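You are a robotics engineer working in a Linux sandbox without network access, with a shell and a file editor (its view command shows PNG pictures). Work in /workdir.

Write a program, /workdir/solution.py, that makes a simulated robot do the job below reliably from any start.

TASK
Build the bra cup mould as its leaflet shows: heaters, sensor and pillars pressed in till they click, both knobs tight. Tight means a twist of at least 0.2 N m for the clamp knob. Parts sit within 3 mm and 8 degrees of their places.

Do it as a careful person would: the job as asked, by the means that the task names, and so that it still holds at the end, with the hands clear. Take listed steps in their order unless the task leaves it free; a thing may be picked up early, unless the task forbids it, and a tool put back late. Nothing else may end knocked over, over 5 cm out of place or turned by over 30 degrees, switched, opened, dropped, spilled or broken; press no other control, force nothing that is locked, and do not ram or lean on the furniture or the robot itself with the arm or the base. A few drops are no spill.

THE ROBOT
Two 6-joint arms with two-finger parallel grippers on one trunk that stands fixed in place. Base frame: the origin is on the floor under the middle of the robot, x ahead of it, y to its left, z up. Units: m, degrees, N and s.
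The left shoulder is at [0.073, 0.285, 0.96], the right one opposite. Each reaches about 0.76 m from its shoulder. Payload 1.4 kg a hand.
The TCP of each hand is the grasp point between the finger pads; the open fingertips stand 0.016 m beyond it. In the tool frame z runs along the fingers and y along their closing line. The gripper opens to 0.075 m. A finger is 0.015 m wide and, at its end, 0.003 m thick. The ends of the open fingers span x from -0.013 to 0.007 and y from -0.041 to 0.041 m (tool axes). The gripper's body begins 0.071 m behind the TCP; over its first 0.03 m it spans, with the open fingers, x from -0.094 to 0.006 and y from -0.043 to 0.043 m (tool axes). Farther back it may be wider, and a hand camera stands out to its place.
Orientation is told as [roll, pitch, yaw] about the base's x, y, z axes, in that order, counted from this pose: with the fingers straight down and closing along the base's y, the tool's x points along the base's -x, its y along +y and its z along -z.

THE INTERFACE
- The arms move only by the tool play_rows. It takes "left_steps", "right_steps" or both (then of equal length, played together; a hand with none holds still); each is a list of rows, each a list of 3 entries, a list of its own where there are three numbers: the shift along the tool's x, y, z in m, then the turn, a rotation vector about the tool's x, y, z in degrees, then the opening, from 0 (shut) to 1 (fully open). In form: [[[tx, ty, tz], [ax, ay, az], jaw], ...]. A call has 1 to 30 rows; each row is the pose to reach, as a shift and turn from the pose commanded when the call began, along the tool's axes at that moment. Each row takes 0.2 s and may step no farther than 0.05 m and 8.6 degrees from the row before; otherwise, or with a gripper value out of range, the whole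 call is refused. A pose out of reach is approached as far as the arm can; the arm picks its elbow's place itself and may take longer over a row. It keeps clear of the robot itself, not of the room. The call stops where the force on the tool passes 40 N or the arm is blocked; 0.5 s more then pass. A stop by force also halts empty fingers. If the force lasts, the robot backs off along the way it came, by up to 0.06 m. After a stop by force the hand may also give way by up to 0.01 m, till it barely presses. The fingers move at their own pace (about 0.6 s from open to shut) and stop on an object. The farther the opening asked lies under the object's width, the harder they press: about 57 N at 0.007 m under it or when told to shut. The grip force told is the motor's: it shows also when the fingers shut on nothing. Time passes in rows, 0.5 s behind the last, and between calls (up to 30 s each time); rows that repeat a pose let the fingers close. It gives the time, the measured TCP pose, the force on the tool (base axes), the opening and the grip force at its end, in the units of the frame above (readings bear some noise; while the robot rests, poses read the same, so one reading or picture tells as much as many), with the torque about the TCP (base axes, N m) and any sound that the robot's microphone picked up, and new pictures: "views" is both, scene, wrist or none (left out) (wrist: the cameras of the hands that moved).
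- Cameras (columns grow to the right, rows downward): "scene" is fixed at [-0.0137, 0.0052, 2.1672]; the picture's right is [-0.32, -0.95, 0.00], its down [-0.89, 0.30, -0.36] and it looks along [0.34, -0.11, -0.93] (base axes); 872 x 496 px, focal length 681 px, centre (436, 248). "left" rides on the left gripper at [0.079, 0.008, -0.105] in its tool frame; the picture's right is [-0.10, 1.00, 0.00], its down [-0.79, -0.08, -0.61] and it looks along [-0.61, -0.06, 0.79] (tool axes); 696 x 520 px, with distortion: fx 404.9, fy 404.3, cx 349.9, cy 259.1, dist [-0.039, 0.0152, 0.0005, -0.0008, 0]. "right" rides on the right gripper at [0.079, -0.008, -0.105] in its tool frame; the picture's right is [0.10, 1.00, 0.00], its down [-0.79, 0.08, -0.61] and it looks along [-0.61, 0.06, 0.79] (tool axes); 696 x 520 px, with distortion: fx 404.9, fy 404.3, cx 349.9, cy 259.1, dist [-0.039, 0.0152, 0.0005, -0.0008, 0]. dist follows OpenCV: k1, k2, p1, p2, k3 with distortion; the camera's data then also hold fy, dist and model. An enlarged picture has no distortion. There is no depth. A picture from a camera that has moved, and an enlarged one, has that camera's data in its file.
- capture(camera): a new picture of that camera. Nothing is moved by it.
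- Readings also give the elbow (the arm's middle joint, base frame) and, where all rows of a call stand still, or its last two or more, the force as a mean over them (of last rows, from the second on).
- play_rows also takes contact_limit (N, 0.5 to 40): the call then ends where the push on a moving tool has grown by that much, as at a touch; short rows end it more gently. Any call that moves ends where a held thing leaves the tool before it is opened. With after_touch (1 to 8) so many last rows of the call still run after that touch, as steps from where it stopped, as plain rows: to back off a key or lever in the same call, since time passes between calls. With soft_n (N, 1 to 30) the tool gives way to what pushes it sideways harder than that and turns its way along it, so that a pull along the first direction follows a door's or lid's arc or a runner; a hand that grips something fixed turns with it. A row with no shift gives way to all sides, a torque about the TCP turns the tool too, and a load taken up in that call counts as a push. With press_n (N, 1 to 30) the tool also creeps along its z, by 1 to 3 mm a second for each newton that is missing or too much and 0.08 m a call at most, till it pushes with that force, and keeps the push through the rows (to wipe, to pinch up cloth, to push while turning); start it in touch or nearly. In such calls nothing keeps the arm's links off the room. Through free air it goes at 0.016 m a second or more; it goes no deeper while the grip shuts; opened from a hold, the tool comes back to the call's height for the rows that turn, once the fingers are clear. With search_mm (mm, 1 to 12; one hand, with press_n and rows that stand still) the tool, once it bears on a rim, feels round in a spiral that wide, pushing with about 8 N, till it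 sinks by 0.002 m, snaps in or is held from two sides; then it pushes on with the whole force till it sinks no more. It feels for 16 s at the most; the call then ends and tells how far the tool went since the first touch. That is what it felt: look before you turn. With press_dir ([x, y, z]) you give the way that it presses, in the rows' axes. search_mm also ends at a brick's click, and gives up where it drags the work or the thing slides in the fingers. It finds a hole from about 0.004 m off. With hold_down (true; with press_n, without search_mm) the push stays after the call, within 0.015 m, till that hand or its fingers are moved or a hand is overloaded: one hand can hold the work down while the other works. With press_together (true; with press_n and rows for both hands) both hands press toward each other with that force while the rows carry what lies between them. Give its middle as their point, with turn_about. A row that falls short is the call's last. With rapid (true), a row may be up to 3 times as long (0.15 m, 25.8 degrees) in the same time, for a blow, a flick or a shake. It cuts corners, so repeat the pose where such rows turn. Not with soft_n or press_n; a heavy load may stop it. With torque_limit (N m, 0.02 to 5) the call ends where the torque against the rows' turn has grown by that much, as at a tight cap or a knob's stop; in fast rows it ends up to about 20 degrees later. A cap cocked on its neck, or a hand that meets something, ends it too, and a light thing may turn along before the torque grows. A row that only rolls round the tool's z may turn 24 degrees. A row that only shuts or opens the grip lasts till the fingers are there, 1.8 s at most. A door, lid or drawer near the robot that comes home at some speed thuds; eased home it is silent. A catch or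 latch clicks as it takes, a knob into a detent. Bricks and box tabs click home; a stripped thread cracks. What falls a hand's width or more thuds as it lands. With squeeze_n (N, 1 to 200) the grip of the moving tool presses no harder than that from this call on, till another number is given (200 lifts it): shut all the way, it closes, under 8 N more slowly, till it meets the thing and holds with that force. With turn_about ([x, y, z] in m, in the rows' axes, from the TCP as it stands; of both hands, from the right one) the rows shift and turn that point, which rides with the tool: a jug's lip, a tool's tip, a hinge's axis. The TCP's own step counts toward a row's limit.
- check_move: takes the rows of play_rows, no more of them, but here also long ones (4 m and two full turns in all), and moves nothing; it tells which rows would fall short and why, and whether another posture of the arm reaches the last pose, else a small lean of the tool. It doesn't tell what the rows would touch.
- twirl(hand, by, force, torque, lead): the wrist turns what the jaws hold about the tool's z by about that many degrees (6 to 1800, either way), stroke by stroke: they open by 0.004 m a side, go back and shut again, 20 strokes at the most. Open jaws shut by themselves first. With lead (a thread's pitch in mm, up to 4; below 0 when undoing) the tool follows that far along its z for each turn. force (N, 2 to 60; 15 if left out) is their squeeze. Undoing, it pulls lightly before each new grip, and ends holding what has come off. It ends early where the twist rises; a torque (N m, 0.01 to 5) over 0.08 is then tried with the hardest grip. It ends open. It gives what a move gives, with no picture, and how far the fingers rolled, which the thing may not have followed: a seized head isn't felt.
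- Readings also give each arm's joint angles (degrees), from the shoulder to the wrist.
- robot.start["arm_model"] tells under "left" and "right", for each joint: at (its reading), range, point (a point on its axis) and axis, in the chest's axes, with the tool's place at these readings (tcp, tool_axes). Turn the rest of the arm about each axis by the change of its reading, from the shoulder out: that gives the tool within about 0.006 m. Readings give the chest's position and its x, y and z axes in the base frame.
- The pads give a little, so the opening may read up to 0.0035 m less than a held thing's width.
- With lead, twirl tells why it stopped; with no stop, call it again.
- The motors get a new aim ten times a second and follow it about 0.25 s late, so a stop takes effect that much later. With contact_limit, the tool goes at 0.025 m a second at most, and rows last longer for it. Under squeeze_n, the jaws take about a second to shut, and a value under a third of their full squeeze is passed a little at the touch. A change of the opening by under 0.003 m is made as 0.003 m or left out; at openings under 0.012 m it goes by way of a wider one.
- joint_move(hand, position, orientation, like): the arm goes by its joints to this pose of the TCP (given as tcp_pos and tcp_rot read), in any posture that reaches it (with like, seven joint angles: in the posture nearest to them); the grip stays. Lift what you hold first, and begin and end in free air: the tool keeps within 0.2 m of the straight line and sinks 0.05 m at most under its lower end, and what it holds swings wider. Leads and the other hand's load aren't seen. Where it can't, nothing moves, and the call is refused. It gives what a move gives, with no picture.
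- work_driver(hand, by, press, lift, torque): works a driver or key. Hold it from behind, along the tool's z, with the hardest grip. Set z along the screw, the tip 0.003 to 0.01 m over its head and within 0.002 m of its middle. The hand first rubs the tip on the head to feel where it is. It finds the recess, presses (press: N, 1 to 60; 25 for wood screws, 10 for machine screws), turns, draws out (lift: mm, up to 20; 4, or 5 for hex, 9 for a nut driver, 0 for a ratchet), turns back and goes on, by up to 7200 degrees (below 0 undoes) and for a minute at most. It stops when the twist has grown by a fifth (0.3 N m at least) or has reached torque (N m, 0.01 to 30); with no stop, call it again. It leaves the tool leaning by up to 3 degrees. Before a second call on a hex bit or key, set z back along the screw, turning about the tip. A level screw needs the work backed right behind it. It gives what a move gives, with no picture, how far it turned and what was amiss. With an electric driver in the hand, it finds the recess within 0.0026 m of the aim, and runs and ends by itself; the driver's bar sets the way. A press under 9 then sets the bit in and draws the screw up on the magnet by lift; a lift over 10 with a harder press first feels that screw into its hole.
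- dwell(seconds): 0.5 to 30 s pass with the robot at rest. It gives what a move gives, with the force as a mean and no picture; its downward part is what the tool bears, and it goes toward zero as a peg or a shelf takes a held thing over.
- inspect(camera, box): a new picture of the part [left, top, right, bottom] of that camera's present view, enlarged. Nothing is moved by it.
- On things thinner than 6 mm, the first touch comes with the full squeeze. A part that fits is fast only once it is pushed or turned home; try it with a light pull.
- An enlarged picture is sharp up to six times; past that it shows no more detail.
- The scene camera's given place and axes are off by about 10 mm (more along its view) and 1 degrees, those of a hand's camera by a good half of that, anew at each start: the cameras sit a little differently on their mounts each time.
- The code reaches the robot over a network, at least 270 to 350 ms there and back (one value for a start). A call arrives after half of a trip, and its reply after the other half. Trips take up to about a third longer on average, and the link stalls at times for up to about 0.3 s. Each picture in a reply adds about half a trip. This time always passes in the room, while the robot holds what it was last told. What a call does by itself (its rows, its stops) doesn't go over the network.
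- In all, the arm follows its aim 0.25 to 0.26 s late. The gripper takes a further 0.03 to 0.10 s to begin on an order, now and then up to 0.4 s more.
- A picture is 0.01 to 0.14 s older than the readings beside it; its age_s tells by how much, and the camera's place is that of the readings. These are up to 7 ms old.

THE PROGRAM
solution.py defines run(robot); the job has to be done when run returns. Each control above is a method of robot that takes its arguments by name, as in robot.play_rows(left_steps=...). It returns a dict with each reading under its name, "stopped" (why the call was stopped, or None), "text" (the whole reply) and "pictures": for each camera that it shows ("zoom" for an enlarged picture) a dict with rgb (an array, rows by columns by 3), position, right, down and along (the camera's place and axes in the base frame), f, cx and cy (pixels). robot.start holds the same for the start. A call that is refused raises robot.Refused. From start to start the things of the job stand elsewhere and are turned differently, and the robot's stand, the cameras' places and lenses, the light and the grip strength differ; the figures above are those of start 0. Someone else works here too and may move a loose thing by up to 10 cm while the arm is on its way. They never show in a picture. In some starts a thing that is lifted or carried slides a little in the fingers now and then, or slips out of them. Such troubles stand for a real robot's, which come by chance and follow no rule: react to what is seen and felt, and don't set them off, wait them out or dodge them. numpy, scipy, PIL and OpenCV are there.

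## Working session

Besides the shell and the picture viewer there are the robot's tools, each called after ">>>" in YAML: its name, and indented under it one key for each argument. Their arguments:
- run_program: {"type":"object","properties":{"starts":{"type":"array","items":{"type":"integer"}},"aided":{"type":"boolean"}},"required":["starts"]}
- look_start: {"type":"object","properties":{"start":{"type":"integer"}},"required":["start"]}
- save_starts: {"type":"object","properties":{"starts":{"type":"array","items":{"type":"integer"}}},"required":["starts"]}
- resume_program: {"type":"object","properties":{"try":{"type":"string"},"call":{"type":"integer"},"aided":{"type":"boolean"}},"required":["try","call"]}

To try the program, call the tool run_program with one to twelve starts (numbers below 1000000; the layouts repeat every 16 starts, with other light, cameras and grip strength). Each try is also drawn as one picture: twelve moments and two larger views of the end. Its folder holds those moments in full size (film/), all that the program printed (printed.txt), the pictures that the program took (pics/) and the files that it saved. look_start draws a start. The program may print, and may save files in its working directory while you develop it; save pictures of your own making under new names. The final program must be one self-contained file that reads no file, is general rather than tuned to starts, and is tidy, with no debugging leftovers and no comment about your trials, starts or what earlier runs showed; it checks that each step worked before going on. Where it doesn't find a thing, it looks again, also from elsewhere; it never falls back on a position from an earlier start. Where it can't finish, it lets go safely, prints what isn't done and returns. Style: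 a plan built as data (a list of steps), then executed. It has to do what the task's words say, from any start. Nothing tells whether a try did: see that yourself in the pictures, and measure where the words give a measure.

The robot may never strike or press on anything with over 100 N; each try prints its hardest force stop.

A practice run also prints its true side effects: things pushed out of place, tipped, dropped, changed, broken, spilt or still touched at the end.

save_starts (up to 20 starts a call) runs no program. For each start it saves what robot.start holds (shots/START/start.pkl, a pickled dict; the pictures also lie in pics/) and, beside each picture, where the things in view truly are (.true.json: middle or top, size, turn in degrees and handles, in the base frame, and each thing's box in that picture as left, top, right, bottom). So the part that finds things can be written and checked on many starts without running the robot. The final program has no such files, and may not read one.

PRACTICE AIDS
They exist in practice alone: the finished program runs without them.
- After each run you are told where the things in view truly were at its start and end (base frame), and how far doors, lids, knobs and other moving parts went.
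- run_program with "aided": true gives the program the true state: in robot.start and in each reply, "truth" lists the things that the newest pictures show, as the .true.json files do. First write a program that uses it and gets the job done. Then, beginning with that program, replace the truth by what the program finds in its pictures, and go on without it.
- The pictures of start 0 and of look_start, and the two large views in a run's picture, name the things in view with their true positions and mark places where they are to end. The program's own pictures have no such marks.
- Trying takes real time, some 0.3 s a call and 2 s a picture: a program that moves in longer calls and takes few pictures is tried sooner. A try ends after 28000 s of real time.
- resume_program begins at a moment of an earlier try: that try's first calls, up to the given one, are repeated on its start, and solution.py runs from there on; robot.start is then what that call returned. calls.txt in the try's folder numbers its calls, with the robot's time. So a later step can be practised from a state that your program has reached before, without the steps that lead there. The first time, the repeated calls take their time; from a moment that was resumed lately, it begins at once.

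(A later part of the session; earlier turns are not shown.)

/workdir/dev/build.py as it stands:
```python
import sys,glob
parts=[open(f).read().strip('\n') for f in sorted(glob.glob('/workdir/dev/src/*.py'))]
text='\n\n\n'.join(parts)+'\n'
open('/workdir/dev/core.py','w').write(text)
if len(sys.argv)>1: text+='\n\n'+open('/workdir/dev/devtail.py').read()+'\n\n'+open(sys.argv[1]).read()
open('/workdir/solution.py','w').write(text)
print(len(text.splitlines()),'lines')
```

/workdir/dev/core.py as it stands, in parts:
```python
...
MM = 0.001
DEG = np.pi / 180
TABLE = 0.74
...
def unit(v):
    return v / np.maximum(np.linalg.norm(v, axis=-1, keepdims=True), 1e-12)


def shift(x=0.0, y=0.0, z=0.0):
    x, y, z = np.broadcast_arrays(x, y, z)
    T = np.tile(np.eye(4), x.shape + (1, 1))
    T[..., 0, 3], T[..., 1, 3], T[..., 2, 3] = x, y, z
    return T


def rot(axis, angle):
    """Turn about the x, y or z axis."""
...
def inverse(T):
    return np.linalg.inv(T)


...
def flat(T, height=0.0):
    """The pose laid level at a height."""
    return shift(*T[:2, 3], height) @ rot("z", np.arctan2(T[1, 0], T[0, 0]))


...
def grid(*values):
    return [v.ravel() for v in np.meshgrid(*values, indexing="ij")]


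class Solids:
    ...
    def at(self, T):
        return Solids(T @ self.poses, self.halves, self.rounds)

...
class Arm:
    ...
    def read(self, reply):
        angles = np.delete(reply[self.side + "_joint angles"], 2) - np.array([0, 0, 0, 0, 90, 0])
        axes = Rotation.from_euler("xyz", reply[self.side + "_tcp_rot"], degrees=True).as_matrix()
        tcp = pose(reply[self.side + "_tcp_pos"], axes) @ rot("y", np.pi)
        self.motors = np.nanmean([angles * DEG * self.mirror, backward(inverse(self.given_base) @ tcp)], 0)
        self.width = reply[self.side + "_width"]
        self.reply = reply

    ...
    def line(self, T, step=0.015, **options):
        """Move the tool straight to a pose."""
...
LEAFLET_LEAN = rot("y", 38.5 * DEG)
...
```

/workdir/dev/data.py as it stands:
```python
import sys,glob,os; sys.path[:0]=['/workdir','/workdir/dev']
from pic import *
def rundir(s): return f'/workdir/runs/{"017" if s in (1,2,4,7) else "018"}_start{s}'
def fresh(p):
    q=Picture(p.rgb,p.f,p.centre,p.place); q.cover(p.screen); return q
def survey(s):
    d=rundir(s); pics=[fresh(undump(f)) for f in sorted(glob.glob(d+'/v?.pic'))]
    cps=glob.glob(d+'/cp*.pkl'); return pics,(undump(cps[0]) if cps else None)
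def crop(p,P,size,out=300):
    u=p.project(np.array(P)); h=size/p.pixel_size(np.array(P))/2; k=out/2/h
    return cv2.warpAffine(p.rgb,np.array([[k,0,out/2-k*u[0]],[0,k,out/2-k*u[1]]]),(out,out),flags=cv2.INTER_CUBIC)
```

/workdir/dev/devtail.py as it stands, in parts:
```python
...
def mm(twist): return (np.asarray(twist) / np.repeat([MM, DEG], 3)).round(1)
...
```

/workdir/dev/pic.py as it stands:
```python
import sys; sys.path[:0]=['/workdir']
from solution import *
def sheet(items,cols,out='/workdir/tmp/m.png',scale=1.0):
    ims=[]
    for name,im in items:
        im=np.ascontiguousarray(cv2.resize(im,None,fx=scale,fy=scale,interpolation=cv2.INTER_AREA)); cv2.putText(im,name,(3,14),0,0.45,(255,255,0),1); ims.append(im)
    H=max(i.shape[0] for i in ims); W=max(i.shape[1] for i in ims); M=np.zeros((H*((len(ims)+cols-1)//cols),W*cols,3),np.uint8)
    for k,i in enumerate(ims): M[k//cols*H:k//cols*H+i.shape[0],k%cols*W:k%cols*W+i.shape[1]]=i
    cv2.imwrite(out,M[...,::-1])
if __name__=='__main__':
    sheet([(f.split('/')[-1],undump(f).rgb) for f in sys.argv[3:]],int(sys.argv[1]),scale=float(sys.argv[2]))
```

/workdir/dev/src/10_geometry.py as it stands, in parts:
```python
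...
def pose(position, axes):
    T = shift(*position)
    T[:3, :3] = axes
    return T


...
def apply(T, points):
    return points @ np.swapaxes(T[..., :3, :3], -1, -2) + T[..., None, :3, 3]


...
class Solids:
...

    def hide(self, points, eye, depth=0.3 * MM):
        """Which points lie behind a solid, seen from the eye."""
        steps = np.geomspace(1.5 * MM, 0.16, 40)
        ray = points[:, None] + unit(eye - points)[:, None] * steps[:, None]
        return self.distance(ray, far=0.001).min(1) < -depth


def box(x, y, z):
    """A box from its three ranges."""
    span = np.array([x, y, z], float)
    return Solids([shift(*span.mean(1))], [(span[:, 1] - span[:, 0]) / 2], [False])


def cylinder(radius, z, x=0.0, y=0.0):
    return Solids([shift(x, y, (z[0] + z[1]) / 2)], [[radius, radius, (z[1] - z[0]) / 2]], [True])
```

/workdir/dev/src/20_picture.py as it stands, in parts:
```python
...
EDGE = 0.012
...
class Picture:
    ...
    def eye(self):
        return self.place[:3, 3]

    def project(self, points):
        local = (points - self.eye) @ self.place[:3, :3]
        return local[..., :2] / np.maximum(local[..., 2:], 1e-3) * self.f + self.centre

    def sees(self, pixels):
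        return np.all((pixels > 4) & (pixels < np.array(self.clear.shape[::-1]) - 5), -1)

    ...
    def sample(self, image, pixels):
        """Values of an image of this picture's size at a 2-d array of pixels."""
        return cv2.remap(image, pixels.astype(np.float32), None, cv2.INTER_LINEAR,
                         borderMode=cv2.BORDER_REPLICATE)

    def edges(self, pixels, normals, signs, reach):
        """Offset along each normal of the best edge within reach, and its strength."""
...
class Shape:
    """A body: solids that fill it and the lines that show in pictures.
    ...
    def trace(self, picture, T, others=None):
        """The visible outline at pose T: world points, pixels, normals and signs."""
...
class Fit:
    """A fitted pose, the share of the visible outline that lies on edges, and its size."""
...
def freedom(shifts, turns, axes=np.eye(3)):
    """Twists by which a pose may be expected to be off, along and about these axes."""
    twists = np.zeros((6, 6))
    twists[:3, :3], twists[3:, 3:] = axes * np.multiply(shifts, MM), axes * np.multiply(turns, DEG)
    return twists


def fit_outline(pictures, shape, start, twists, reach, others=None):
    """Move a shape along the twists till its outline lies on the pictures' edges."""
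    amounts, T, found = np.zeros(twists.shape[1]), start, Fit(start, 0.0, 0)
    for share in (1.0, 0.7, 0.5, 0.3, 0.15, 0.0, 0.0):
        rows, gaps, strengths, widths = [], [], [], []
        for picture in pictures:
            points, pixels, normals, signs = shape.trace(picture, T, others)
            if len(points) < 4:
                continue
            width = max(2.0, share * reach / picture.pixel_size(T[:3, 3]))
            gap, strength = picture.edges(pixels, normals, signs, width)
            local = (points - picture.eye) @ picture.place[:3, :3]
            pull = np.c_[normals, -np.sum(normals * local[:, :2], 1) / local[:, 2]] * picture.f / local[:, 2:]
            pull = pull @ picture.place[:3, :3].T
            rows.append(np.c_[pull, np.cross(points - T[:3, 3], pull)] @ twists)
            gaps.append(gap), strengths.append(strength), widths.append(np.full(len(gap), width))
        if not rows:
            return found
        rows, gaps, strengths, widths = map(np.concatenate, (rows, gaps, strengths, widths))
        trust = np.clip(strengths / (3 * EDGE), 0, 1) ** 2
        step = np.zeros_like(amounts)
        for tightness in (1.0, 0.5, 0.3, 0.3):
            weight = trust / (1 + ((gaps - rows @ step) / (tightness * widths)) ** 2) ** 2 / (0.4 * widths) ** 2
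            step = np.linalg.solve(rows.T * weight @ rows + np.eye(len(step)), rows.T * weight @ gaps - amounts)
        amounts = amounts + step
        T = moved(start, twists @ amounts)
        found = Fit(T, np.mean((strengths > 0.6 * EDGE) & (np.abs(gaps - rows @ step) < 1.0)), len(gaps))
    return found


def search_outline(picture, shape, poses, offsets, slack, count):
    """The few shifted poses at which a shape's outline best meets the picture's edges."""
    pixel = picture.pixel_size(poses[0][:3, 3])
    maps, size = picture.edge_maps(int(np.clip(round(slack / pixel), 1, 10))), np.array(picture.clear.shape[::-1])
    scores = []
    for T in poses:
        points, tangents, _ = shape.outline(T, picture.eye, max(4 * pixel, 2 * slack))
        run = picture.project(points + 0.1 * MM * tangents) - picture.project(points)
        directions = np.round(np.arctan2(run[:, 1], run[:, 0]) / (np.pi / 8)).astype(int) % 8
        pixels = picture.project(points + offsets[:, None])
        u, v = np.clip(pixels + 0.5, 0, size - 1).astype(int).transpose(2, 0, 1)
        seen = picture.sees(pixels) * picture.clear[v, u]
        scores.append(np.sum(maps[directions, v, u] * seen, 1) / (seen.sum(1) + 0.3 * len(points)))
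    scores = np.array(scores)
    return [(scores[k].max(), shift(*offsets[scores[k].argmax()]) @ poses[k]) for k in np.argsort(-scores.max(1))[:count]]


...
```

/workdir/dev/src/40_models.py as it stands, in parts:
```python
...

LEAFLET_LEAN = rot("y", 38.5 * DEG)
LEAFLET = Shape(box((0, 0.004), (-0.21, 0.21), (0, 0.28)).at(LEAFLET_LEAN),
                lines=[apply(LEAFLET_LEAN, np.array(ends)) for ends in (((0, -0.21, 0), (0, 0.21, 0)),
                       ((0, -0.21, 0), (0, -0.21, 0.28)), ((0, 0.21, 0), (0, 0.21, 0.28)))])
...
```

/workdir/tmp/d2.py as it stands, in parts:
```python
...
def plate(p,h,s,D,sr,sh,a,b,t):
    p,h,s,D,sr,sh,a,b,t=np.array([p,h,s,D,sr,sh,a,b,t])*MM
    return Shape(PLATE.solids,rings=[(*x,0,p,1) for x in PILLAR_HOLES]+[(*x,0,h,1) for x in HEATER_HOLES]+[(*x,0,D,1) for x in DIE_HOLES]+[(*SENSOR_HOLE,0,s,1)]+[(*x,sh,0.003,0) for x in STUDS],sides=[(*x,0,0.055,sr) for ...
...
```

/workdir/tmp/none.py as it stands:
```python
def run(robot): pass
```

View /workdir/tmp/m.png

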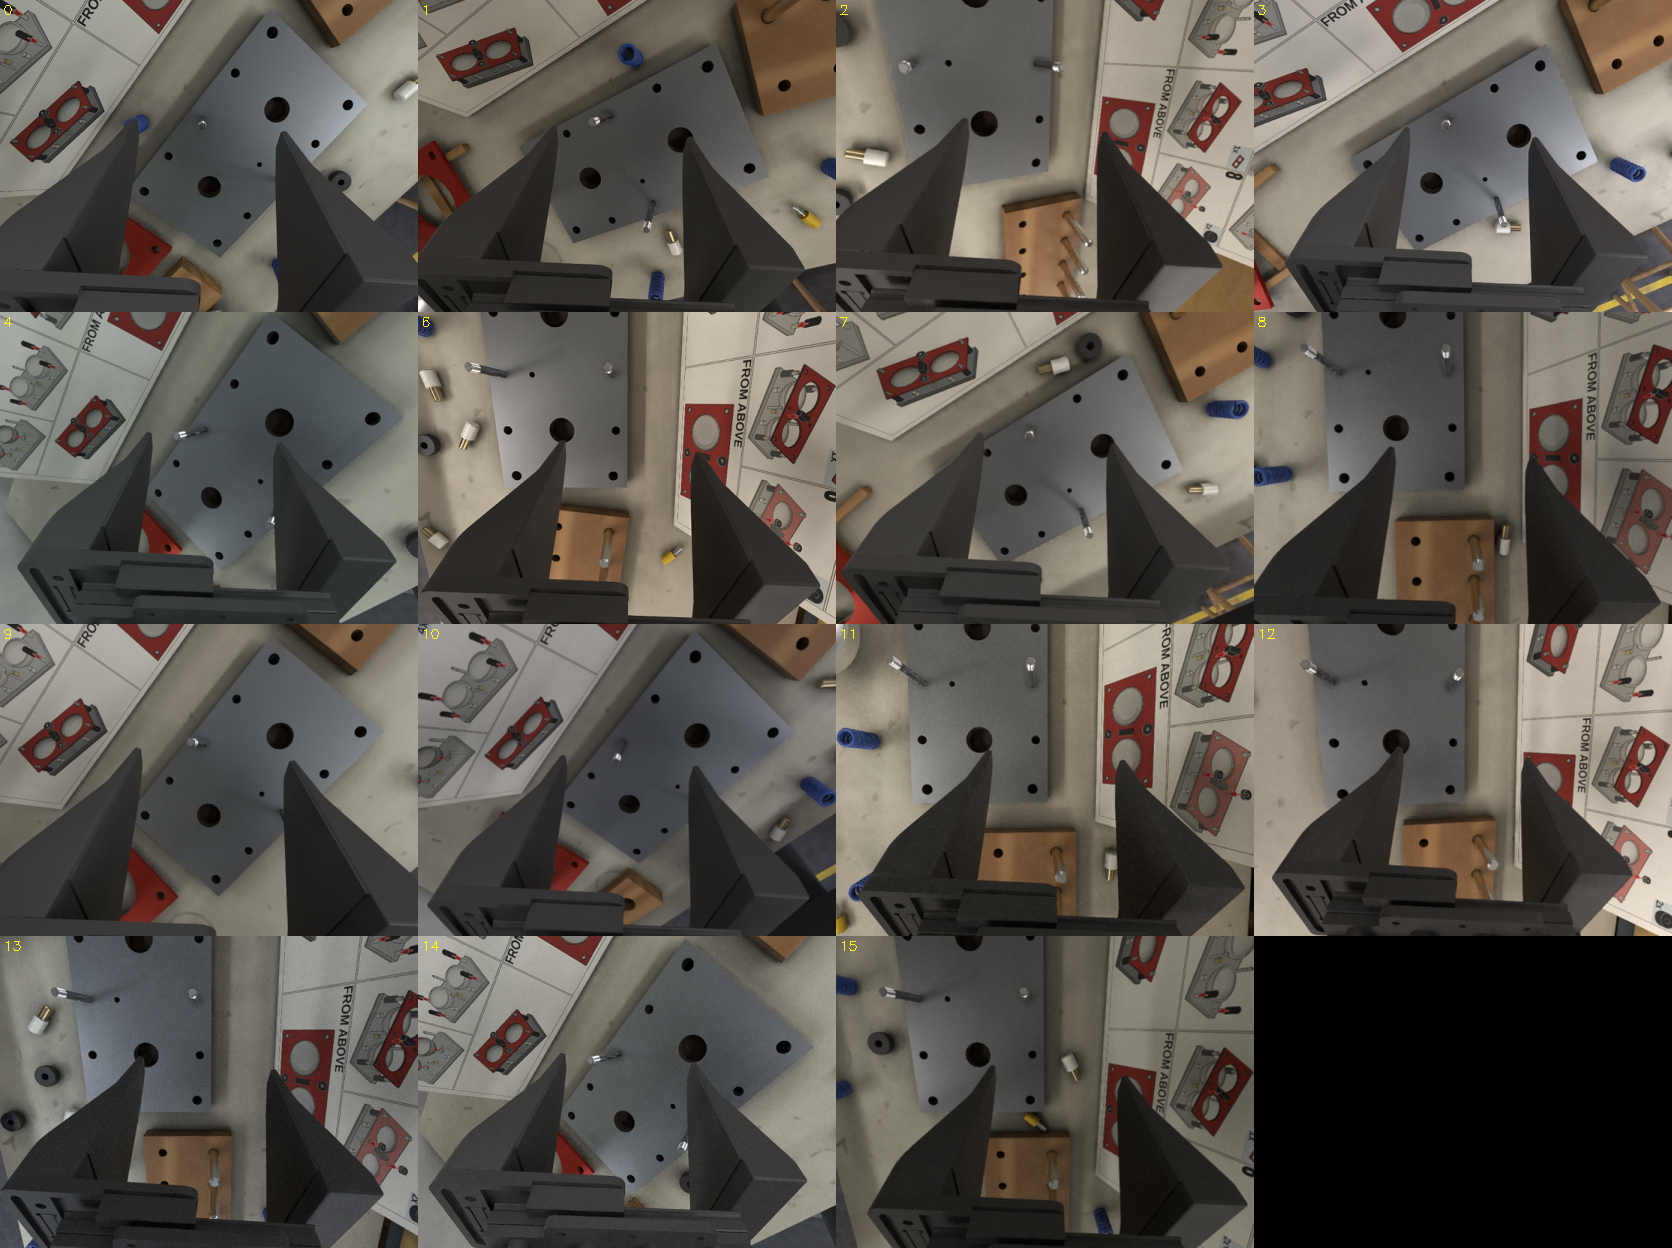

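```bash
cd /workdir; python3 - <<'EOF'
def sub(f,a,b,n=1):
    s=open(f).read(); assert s.count(a)>=1,(f,a); open(f,'w').write(s.replace(a,b))
P='dev/src/20_picture.py'; M='dev/src/40_models.py'
sub(P,'''def search_outline(picture, shape, poses, offsets, slack, count):
    """The few shifted poses at which a shape's outline best meets the picture's edges."""
''','''def outline_scores(picture, shape, poses, offsets, slack):
    """How well a shape's outline meets the picture's edges, for each pose and each shift of it."""
''')
sub(P,'''    scores = np.array(scores)
    return [(scores[k].max()''','''    return np.array(scores)


def search_outline(pictures, shape, poses, offsets, slack, count):
    """The few shifted poses at which a shape's outline best meets the pictures' edges."""
    scores = sum(outline_scores(picture, shape, poses, offsets, slack) for picture in pictures)
    return [(scores[k].max()''')
sub(P,'''        rows, gaps, strengths, widths = [], [], [], []
''','''        rows, gaps, strengths, widths, bearings = [], [], [], [], []
''')
sub(P,'''widths.append(np.full(len(gap), width))
''','''widths.append(np.full(len(gap), width))
            bearings.append(np.arctan2(normals[:, 1], normals[:, 0]) % np.pi // (np.pi / 6))
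''')
sub(P,"rows, gaps, strengths, widths = map(np.concatenate, (rows, gaps, strengths, widths))","rows, gaps, strengths, widths, bearings = map(np.concatenate, (rows, gaps, strengths, widths, bearings))")
sub(P,'''        found = Fit(T, np.mean((strengths > 0.6 * EDGE) & (np.abs(gaps - rows @ step) < 1.0)), len(gaps))
''','''        rarity = 1 / (np.sum(bearings[:, None] == bearings, 1) + 0.05 * len(gaps))
        found = Fit(T, np.average((strengths > 0.6 * EDGE) & (np.abs(gaps - rows @ step) < 1.0), weights=rarity), len(gaps))
''')
sub(P,"for share in (1.0, 0.7, 0.5, 0.3, 0.15, 0.0, 0.0):","for share in (1.0, 0.6, 0.3, 0.1, 0.0):")
EOF
python3 dev/build.py tmp/none.py
cat > dev/det2.py <<'EOF'
import sys; sys.path[:0]=['/workdir/dev']
from data import *
ims=[]
for s in (0,1,2,3,4,6,7,8,9,10,11,12,13,14,15):
    pics,B=survey(s); t0=time.time()
    poses=shift(*B.plate[:2,3],TABLE)@shift(0.135)@rot('z',np.arange(-12,12.1,1.5)*DEG)
    offsets=np.stack(grid(np.arange(-0.04,0.05,0.004),np.arange(-0.06,0.061,0.006),[0.]),1)
    res=search_outline(pics,LEAFLET,poses,offsets,0.003,2)
    T=res[0][1]
    f=fit_outline(pics,LEAFLET,T,freedom([3,5,0.1],[0.1,2,1]),4*MM)
    d=inverse(shift(*B.plate[:2,3],TABLE))@f.pose
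    print(s,'%.2f %.2f'%(res[0][0],f.support),d[:3,3]/MM,Rotation.from_matrix(d[:3,:3]).as_euler('xyz',degrees=True),'%.1f'%(time.time()-t0))
    im=pics[0].rgb.copy()
    for u in LEAFLET.trace(pics[0],f.pose)[1]: cv2.circle(im,tuple(int(v) for v in u*8),16,(0,255,0),-1,cv2.LINE_AA,3)
    ims.append((str(s),im))
sheet(ims,4,scale=0.6)
EOF
python3 dev/det2.py
```

```text
1117 lines
0 1.13 0.37 [154.51   0.39   0.01] [-0.01 -1.08  0.97] 1.1
1 0.71 0.25 [153.94 -17.61   0.01] [ 0.19 -3.63 -3.01] 1.0
2 1.04 0.42 [157.26  -5.05   0.01] [-0.01 -1.45  0.05] 1.2
3 1.10 0.51 [150.24  48.33   0.02] [ 0.03  0.03 -0.47] 1.0
4 1.08 0.32 [166.52  22.76   0.  ] [-0.03 -0.18  2.65] 1.0
6 0.67 0.27 [144.78  -1.95   0.01] [0.01 0.63 0.44] 1.2
7 0.74 0.31 [148.11 -36.14  -0.  ] [-0.02 -0.93  0.35] 1.0
8 0.76 0.24 [98.42  6.67 -0.  ] [-0.01  0.16 -4.51] 1.1
9 0.97 0.49 [166.19   1.59   0.01] [-0.   -0.56  0.17] 1.0
10 0.82 0.32 [131.09 -38.5    0.  ] [-0.19 -3.69  2.55] 1.0
11 0.91 0.37 [145.8   31.25  -0.01] [ 0.08 -3.03 -1.03] 1.1
12 0.99 0.52 [155.35 -36.39   0.01] [-0.01 -1.31  0.8 ] 1.2
13 0.82 0.30 [161.27   0.93   0.  ] [ 0.05 -1.85 -0.72] 1.1
14 0.85 0.25 [159.02 -11.31   0.01] [-0.03 -0.95  1.5 ] 1.1
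15 0.70 0.28 [101.3  -43.4   -0.01] [-0.01 -0.07 -0.82] 1.1
```

View /workdir/tmp/m.png

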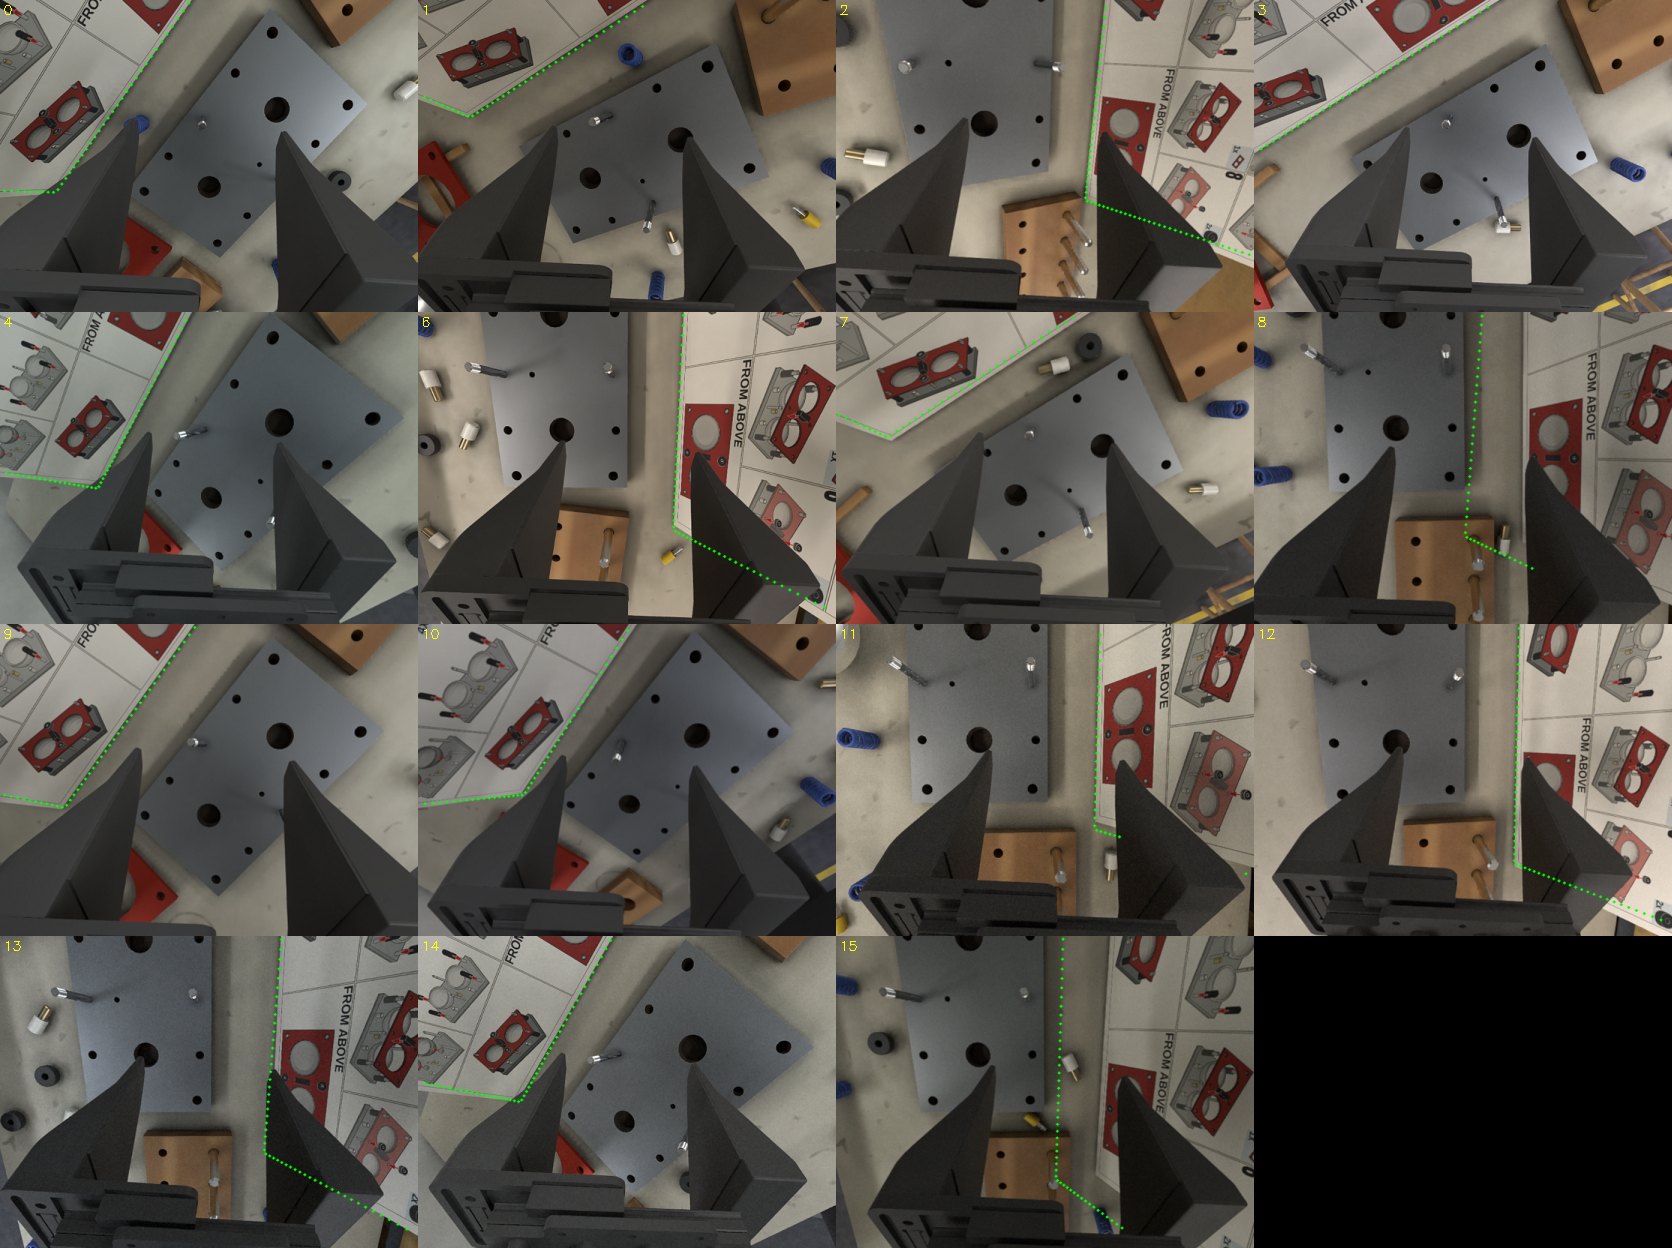

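```bash
cd /workdir; python3 - <<'EOF'
def sub(f,a,b,n=1):
    s=open(f).read(); assert s.count(a)>=1,(f,a); open(f,'w').write(s.replace(a,b))
G='dev/src/10_geometry.py'
s=open(G).read(); a=s.index('    def hide('); b=s.index('def box(')
s=s[:a]+'''    def hide(self, points, eye, depth=0.3 * MM):
        """Which points lie behind a solid that is shrunk by depth, seen from the eye."""
        axes, half = self.poses[:, :3, :3], (self.halves - depth)[:, None]
        start = (points - self.poses[:, None, :3, 3]) @ axes
        way = (eye - points) @ axes + 1e-12
        enter, leave = (-start - half * np.sign(way)) / way, (-start + half * np.sign(way)) / way
        a, b = np.sum(way[..., :2] ** 2, 2), np.sum((start * way)[..., :2], 2)
        root = np.sqrt(np.maximum(b * b - a * (np.sum(start[..., :2] ** 2, 2) - half[..., 0] ** 2), 0))
        enter[self.rounds, :, :2] = ((-b - root) / a)[self.rounds, :, None]
        leave[self.rounds, :, :2] = ((-b + root) / a)[self.rounds, :, None]
        return np.any(np.maximum(enter.max(2), 0.002) < np.minimum(leave.min(2), 0.9), 0)


'''+s[b:]
open(G,'w').write(s)
EOF
python3 dev/build.py tmp/none.py
cat > tmp/a.py <<'EOF'
import sys; sys.path[:0]=['/workdir/dev']
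from data import *
ims=[]
for s in (2,9,12,3):
    pics,B=survey(s); t0=time.time()
    poses=shift(*B.plate[:2,3],TABLE)@shift(0.135)@rot('z',np.arange(-12,12.1,1.5)*DEG)
    offsets=np.stack(grid(np.arange(-0.04,0.05,0.004),np.arange(-0.06,0.061,0.006),[0.]),1)
    res=search_outline(pics,LEAFLET,poses,offsets,0.003,2)
    f=fit_outline(pics,LEAFLET,res[0][1],freedom([3,5,0.1],[0.1,2,1]),4*MM)
    y,z=np.meshgrid(np.arange(240,-240,-0.6)*MM,np.arange(300,-20,-0.6)*MM)
    P=apply(f.pose@LEAFLET_LEAN,np.stack([0*y,y,z],-1).reshape(-1,3)).reshape(*y.shape,3)
    acc=np.zeros((*y.shape,3)); w=np.zeros(y.shape)+1e-6
    for p in pics:
        px=p.project(P); m=p.sees(px)*(p.sample(p.clear,px)>0)*(((P-p.eye)@p.place[:3,2])>0.05); acc+=p.sample(p.rgb,px)*m[...,None]; w+=m
    im=(acc/w[...,None]).astype(np.uint8)
    for v in range(-200,201,50): cv2.putText(im,str(v),(int((240-v)/0.6),530),0,0.35,(0,255,0)); cv2.line(im,(int((240-v)/0.6),500),(int((240-v)/0.6),520),(0,255,0))
    for v in range(0,300,50): cv2.putText(im,str(v),(0,int((300-v)/0.6)),0,0.35,(0,255,0)); cv2.line(im,(20,int((300-v)/0.6)),(40,int((300-v)/0.6)),(0,255,0))
    ims.append((str(s),im))
sheet(ims,2)
EOF
python3 tmp/a.py
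```

```text
1123 lines
```

View /workdir/tmp/m.png

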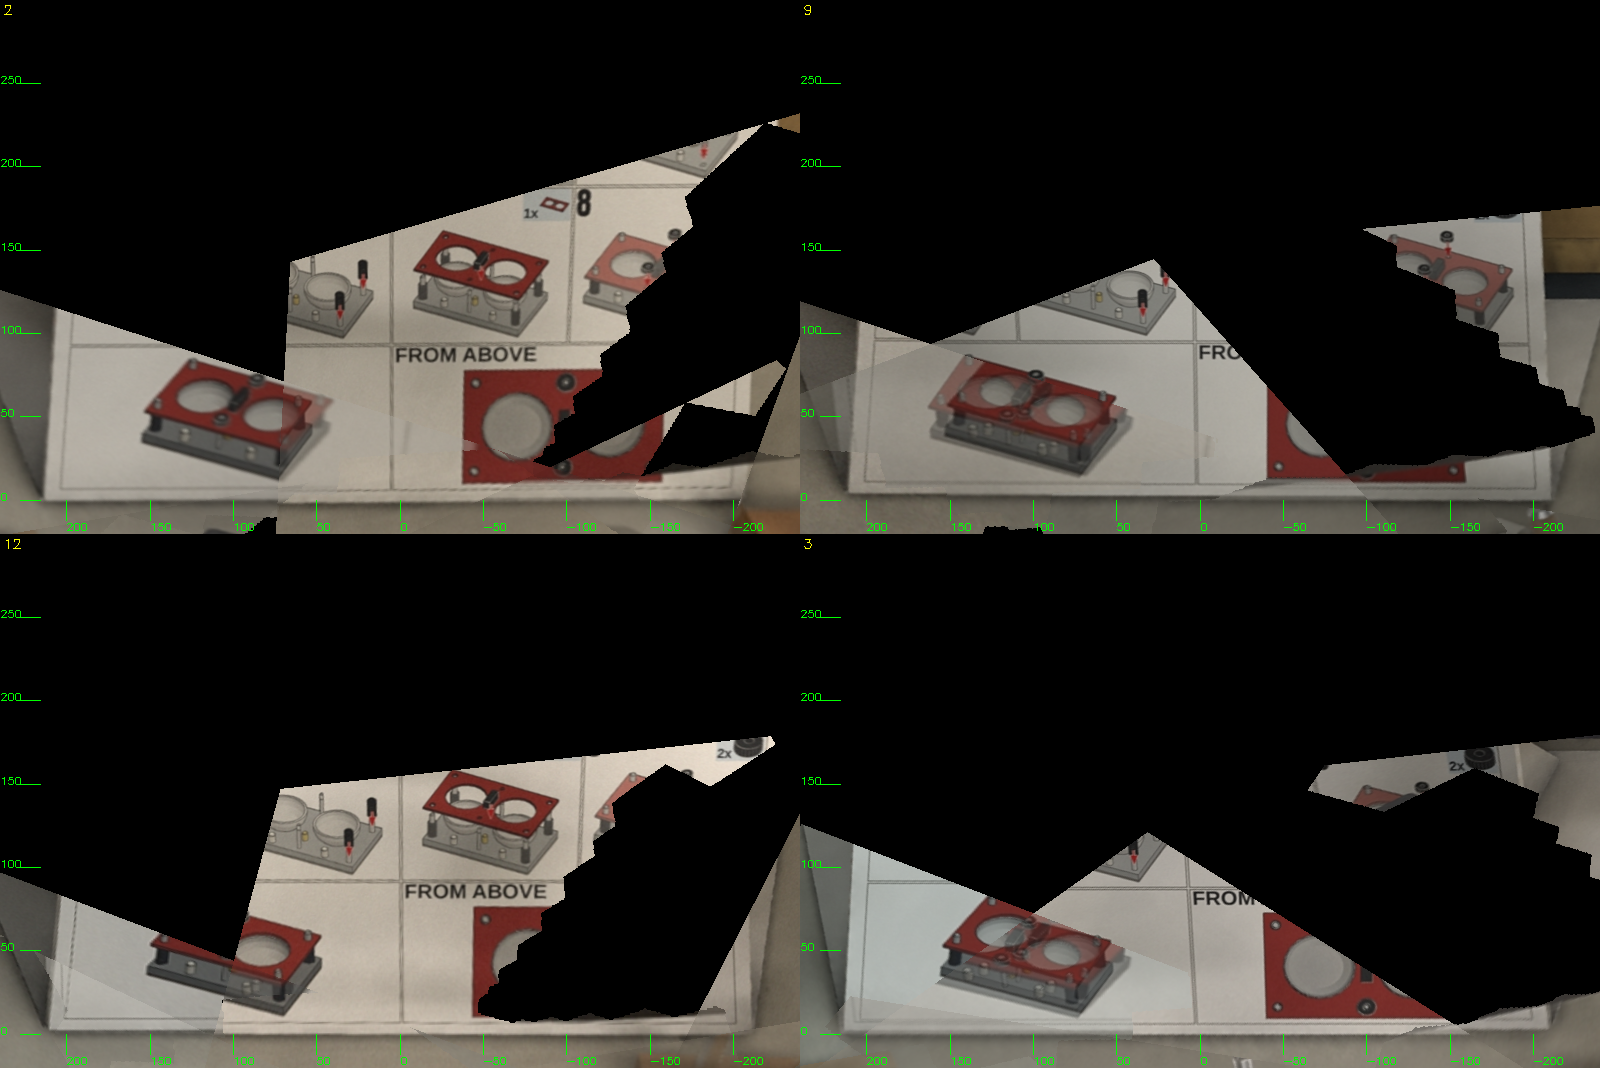

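```bash
cd /workdir; cat > tmp/a.py <<'EOF'
import sys; sys.path[:0]=['/workdir/dev']
from data import *
sift=cv2.SIFT_create()
for s in (0,1,2,3,4,6,7,8,9,10,11,12,13,14,15):
    pics,B=survey(s); t0=time.time()
    T=shift(*B.plate[:2,3],TABLE)@shift(0.15)@rot('y',25*DEG)
    y,z=np.meshgrid(np.arange(260,-260,-0.6)*MM,np.arange(300,-20,-0.6)*MM)
    P=apply(T,np.stack([0*y,y,z],-1).reshape(-1,3)).reshape(*y.shape,3); fe=[]
    for p in pics:
        px=p.project(P); m=p.sees(px)*(p.sample(p.clear,px)>0)*(((P-p.eye)@p.place[:3,2])>0.05)
        if m.sum()<3000: continue
        k,d=sift.detectAndCompute(p.sample(p.rgb,px),m.astype(np.uint8))
        if len(k)>5: fe.append((p,np.array([P[int(round(a.pt[1])),int(round(a.pt[0]))] for a in k]),d))
    pts=[]
    for (p,a,d),(q,b,e) in itertools.combinations(fe,2):
        if np.linalg.norm(p.eye-q.eye)<0.07: continue
        for m,n in cv2.BFMatcher().knnMatch(d,e,2):
            if m.distance<0.7*n.distance:
                u,v=unit(a[m.queryIdx]-p.eye),unit(b[m.trainIdx]-q.eye)
                t=np.linalg.lstsq(np.c_[u,-v],q.eye-p.eye,rcond=None)[0]
                x1,x2=p.eye+t[0]*u,q.eye+t[1]*v
                if np.linalg.norm(x1-x2)<2*MM and x1[2]>TABLE+0.005: pts.append((x1+x2)/2-[*B.plate[:2,3],TABLE])
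    pts=np.array(pts)
    if len(pts)<6: print(s,len(pts)); continue
    r=least_squares(lambda c:(c[0]+c[1]*pts[:,1]+c[2]*pts[:,2]-pts[:,0])/MM,[0.15,0,0.5],loss='cauchy')
    print(s,len(pts),(abs(r.fun)<2).sum(),'x0 %.1f yaw %.1f lean %.1f'%(r.x[0]/MM,-np.arctan(r.x[1])/DEG,np.arctan(r.x[2])/DEG),'plate yaw %.1f'%(np.arctan2(B.plate[1,0],B.plate[0,0])/DEG),pts.std(0)/MM)
EOF
python3 tmp/a.py
```

```text
0 1
1 0
2 0
3 4
4 9 9 x0 164.7 yaw 1.6 lean 28.3 plate yaw 1.5 [ 4.38 36.68  9.79]
6 1
7 0
8 2
9 23 23 x0 165.2 yaw 0.5 lean 29.8 plate yaw -0.0 [ 6.31 36.65 11.33]
10 7 7 x0 125.2 yaw 0.2 lean 31.2 plate yaw 0.2 [ 2.13 11.61  3.52]
11 2
12 0
13 0
14 9 7 x0 167.6 yaw -0.7 lean 26.1 plate yaw 0.1 [34.01 92.48 43.12]
15 0
```

```bash
cd /workdir; sed -i 's/rot("y", 38.5 \* DEG)/rot("y", 30 * DEG)/' dev/src/40_models.py; python3 dev/build.py tmp/none.py
cat > tmp/a.py <<'EOF'
import sys; sys.path[:0]=['/workdir/dev']
from data import *
ims=[]
for s in (2,9,12,4):
    pics,B=survey(s); t0=time.time()
    poses=shift(*B.plate[:2,3],TABLE)@shift(0.135)@rot('z',np.arange(-4,4.1,1.)*DEG)
    offsets=np.stack(grid(np.arange(-0.02,0.05,0.004),np.arange(-0.06,0.061,0.006),[0.]),1)
    res=search_outline(pics,LEAFLET,poses,offsets,0.003,2)
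    f=fit_outline(pics,LEAFLET,res[0][1],freedom([3,5,2],[0.1,3,1]),4*MM)
    d=inverse(shift(*B.plate[:2,3],TABLE))@f.pose
    print(s,'%.2f %.2f'%(res[0][0],f.support),d[:3,3]/MM,Rotation.from_matrix(d[:3,:3]).as_euler('xyz',degrees=True),'%.1f'%(time.time()-t0))
    y,z=np.meshgrid(np.arange(240,-240,-0.6)*MM,np.arange(230,-20,-0.6)*MM)
    P=apply(f.pose@LEAFLET_LEAN,np.stack([0*y,y,z],-1).reshape(-1,3)).reshape(*y.shape,3)
    acc=np.zeros((*y.shape,3)); w=np.zeros(y.shape)+1e-6
    for p in pics:
        px=p.project(P); m=p.sees(px)*(p.sample(p.clear,px)>0)*(((P-p.eye)@p.place[:3,2])>0.05); acc+=p.sample(p.rgb,px)*m[...,None]; w+=m
    im=(acc/w[...,None]).astype(np.uint8)
    for v in range(-200,201,50): cv2.putText(im,str(v),(int((240-v)/0.6),414),0,0.35,(0,255,0)); cv2.line(im,(int((240-v)/0.6),384),(int((240-v)/0.6),404),(0,255,0))
    for v in range(0,230,50): cv2.putText(im,str(v),(0,int((230-v)/0.6)),0,0.35,(0,255,0)); cv2.line(im,(20,int((230-v)/0.6)),(40,int((230-v)/0.6)),(0,255,0))
    ims.append((str(s),im))
sheet(ims,2)
EOF
python3 tmp/a.py
```

```text
1123 lines
2 1.05 0.52 [154.55  -7.17   0.65] [ 0.   -0.76  0.39] 0.8
9 1.14 0.89 [168.65   1.29  -0.84] [ 0.02 -0.01 -0.52] 0.6
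12 1.03 0.75 [156.7  -36.77  -2.53] [-0.01 -0.11  0.63] 0.7
4 1.28 0.78 [166.47   9.96  -1.24] [-0.01 -0.28  2.03] 0.6
```

View /workdir/tmp/m.png

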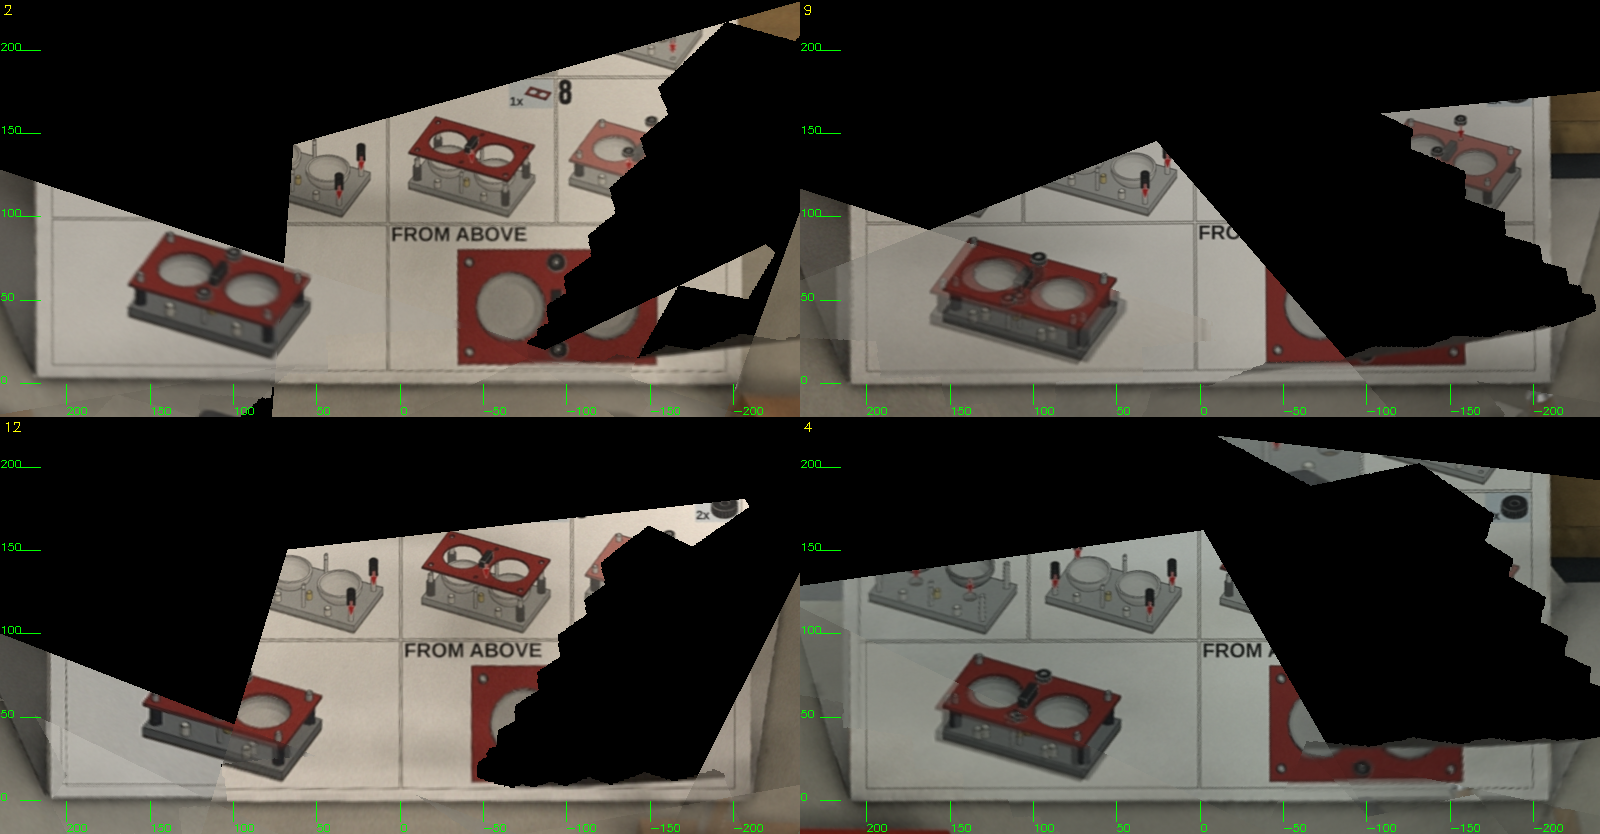

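```bash
cd /workdir; python3 - <<'EOF'
def sub(f,a,b,n=1):
    s=open(f).read(); assert s.count(a)>=1,(f,a); open(f,'w').write(s.replace(a,b))
M='dev/src/40_models.py'
s=open(M).read(); a=s.index('LEAFLET_LEAN ='); b=s.index('ROOM =')
s=s[:a]+'''# The leaflet stands on the middle of its foot. Its edges and ruled lines run between (y, z) ends, in mm.
LEAFLET_LEAN = rot("y", 29.5 * DEG)
LEAFLET_LINES = ([[(y, low), (y, 260)] for y, low in ((-210, 0), (-101, 96), (0, 8), (101, 96), (210, 0))]
                 + [[(-210, z), (210, z)] for z in (0, 96, 185)] + [[(-41, 12), (-41, 80)], [(-41, 80), (-158, 80)]])
LEAFLET = Shape(box((0, 0.004), (-0.21, 0.21), (0, 0.3)).at(LEAFLET_LEAN),
                lines=[apply(LEAFLET_LEAN, np.c_[[0, 0], ends] * MM) for ends in LEAFLET_LINES])
'''+s[b:]
open(M,'w').write(s)
EOF
python3 dev/build.py tmp/none.py
cat > dev/det2.py <<'EOF'
import sys; sys.path[:0]=['/workdir/dev']
from data import *
ims=[]
for s in (0,1,2,3,4,6,7,8,9,10,11,12,13,14,15):
    pics,B=survey(s); t0=time.time()
    poses=shift(*B.plate[:2,3],TABLE)@shift(0.145)@rot('z',np.arange(-6,6.1,1.5)*DEG)
    offsets=np.stack(grid(np.arange(-0.05,0.051,0.004),np.arange(-0.08,0.081,0.004),[0.]),1)
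    res=search_outline(pics,LEAFLET,poses,offsets,0.003,2)
    T=res[0][1]
    f=fit_outline(pics,LEAFLET,T,freedom([3,3,1],[0.1,1,1]),4*MM)
    d=inverse(shift(*B.plate[:2,3],TABLE))@f.pose
    print(s,'%.2f %.2f'%(res[0][0],f.support),d[:3,3]/MM,Rotation.from_matrix(d[:3,:3]).as_euler('xyz',degrees=True),'plate yaw %.1f'%(np.arctan2(B.plate[1,0],B.plate[0,0])/DEG),'%.1f'%(time.time()-t0), f.pose[:2,3]/MM)
    # top view with table edges relative to the leaflet
    x,y=np.meshgrid(np.arange(0.3,-0.5,-0.003),np.arange(0.7,-0.9,-0.003),indexing='ij')
    P=apply(flat(f.pose,TABLE),np.stack([x,y,0*x],-1).reshape(-1,3)).reshape(*y.shape,3)
    acc=np.zeros((*y.shape,3)); w=np.zeros(y.shape)+1e-9
    for p in pics:
        px=p.project(P); m=p.sees(px)*(p.sample(p.clear,px)>0)*(((P-p.eye)@p.place[:3,2])>0.05)*(unit(p.eye-P)[...,2])**30; acc+=p.sample(p.rgb,px)*m[...,None]; w+=m
    im=(acc/w[...,None]).astype(np.uint8)
    for v in (0.2,0,-0.4): cv2.line(im,(0,int((0.3-v)/0.003)),(600,int((0.3-v)/0.003)),(0,255,0))
    for v in (0.5,-0.7): cv2.line(im,(int((0.7-v)/0.003),0),(int((0.7-v)/0.003),400),(0,255,0))
    ims.append((str(s),im))
sheet(ims,3)
EOF
python3 dev/det2.py
```

```text
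1125 lines
0 0.87 0.72 [154.93   0.5   -1.73] [-0.02  1.65  1.04] plate yaw 0.8 2.6 [ 639.65 -174.95]
1 0.66 0.65 [156.78 -17.34   0.11] [-0.07  1.37 -3.  ] plate yaw -3.7 2.5 [706.46  -5.69]
2 0.80 0.66 [156.22  -0.55   0.52] [-0.13 -0.12 -0.28] plate yaw 0.1 2.7 [ 740.44 -148.5 ]
3 0.71 0.69 [150.21  52.1    0.53] [ 0.02  0.96 -0.47] plate yaw -0.4 2.6 [623.13 -39.03]
4 0.87 0.70 [166.61   9.59  -0.58] [-0.07  0.39  1.8 ] plate yaw 1.5 2.5 [753.75 -17.57]
6 0.63 0.93 [144.51   7.52   1.9 ] [0.02 0.37 0.36] plate yaw -0.2 2.7 [583.57 -30.61]
7 0.50 0.58 [142.19 -31.2    0.09] [0.05 0.79 0.17] plate yaw 0.6 2.5 [ 572.62 -112.14]
8 0.60 0.76 [155.25   0.26   1.53] [-0.01  0.69  0.33] plate yaw 0.4 2.6 [645.32  66.76]
9 0.71 0.67 [168.85   1.28  -1.77] [ 0.02  0.07 -0.45] plate yaw -0.0 2.5 [ 763.4  -186.77]
10 0.75 0.92 [128.62 -40.72   0.97] [0.15 0.79 0.58] plate yaw 0.2 2.4 [ 580.47 -127.71]
11 0.76 0.54 [145.28  44.21  -0.09] [-0.08  0.88 -0.64] plate yaw -0.2 2.4 [637.37  56.57]
12 0.69 0.72 [156.73 -38.19  -1.58] [-0.08  1.86  0.44] plate yaw -0.6 2.5 [ 650.36 -131.68]
13 0.76 0.66 [162.34   7.47   2.1 ] [-0.03 -0.12  1.58] plate yaw -0.0 2.5 [582.38 -75.47]
14 0.72 0.59 [159.24  -9.2   -0.6 ] [-0.03 -1.09 -1.07] plate yaw 0.1 2.5 [765.74 -45.91]
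15 0.52 0.94 [157.24 -34.9    1.03] [ 0.02  0.89 -0.11] plate yaw 0.2 2.6 [580.03 -13.3 ]
```

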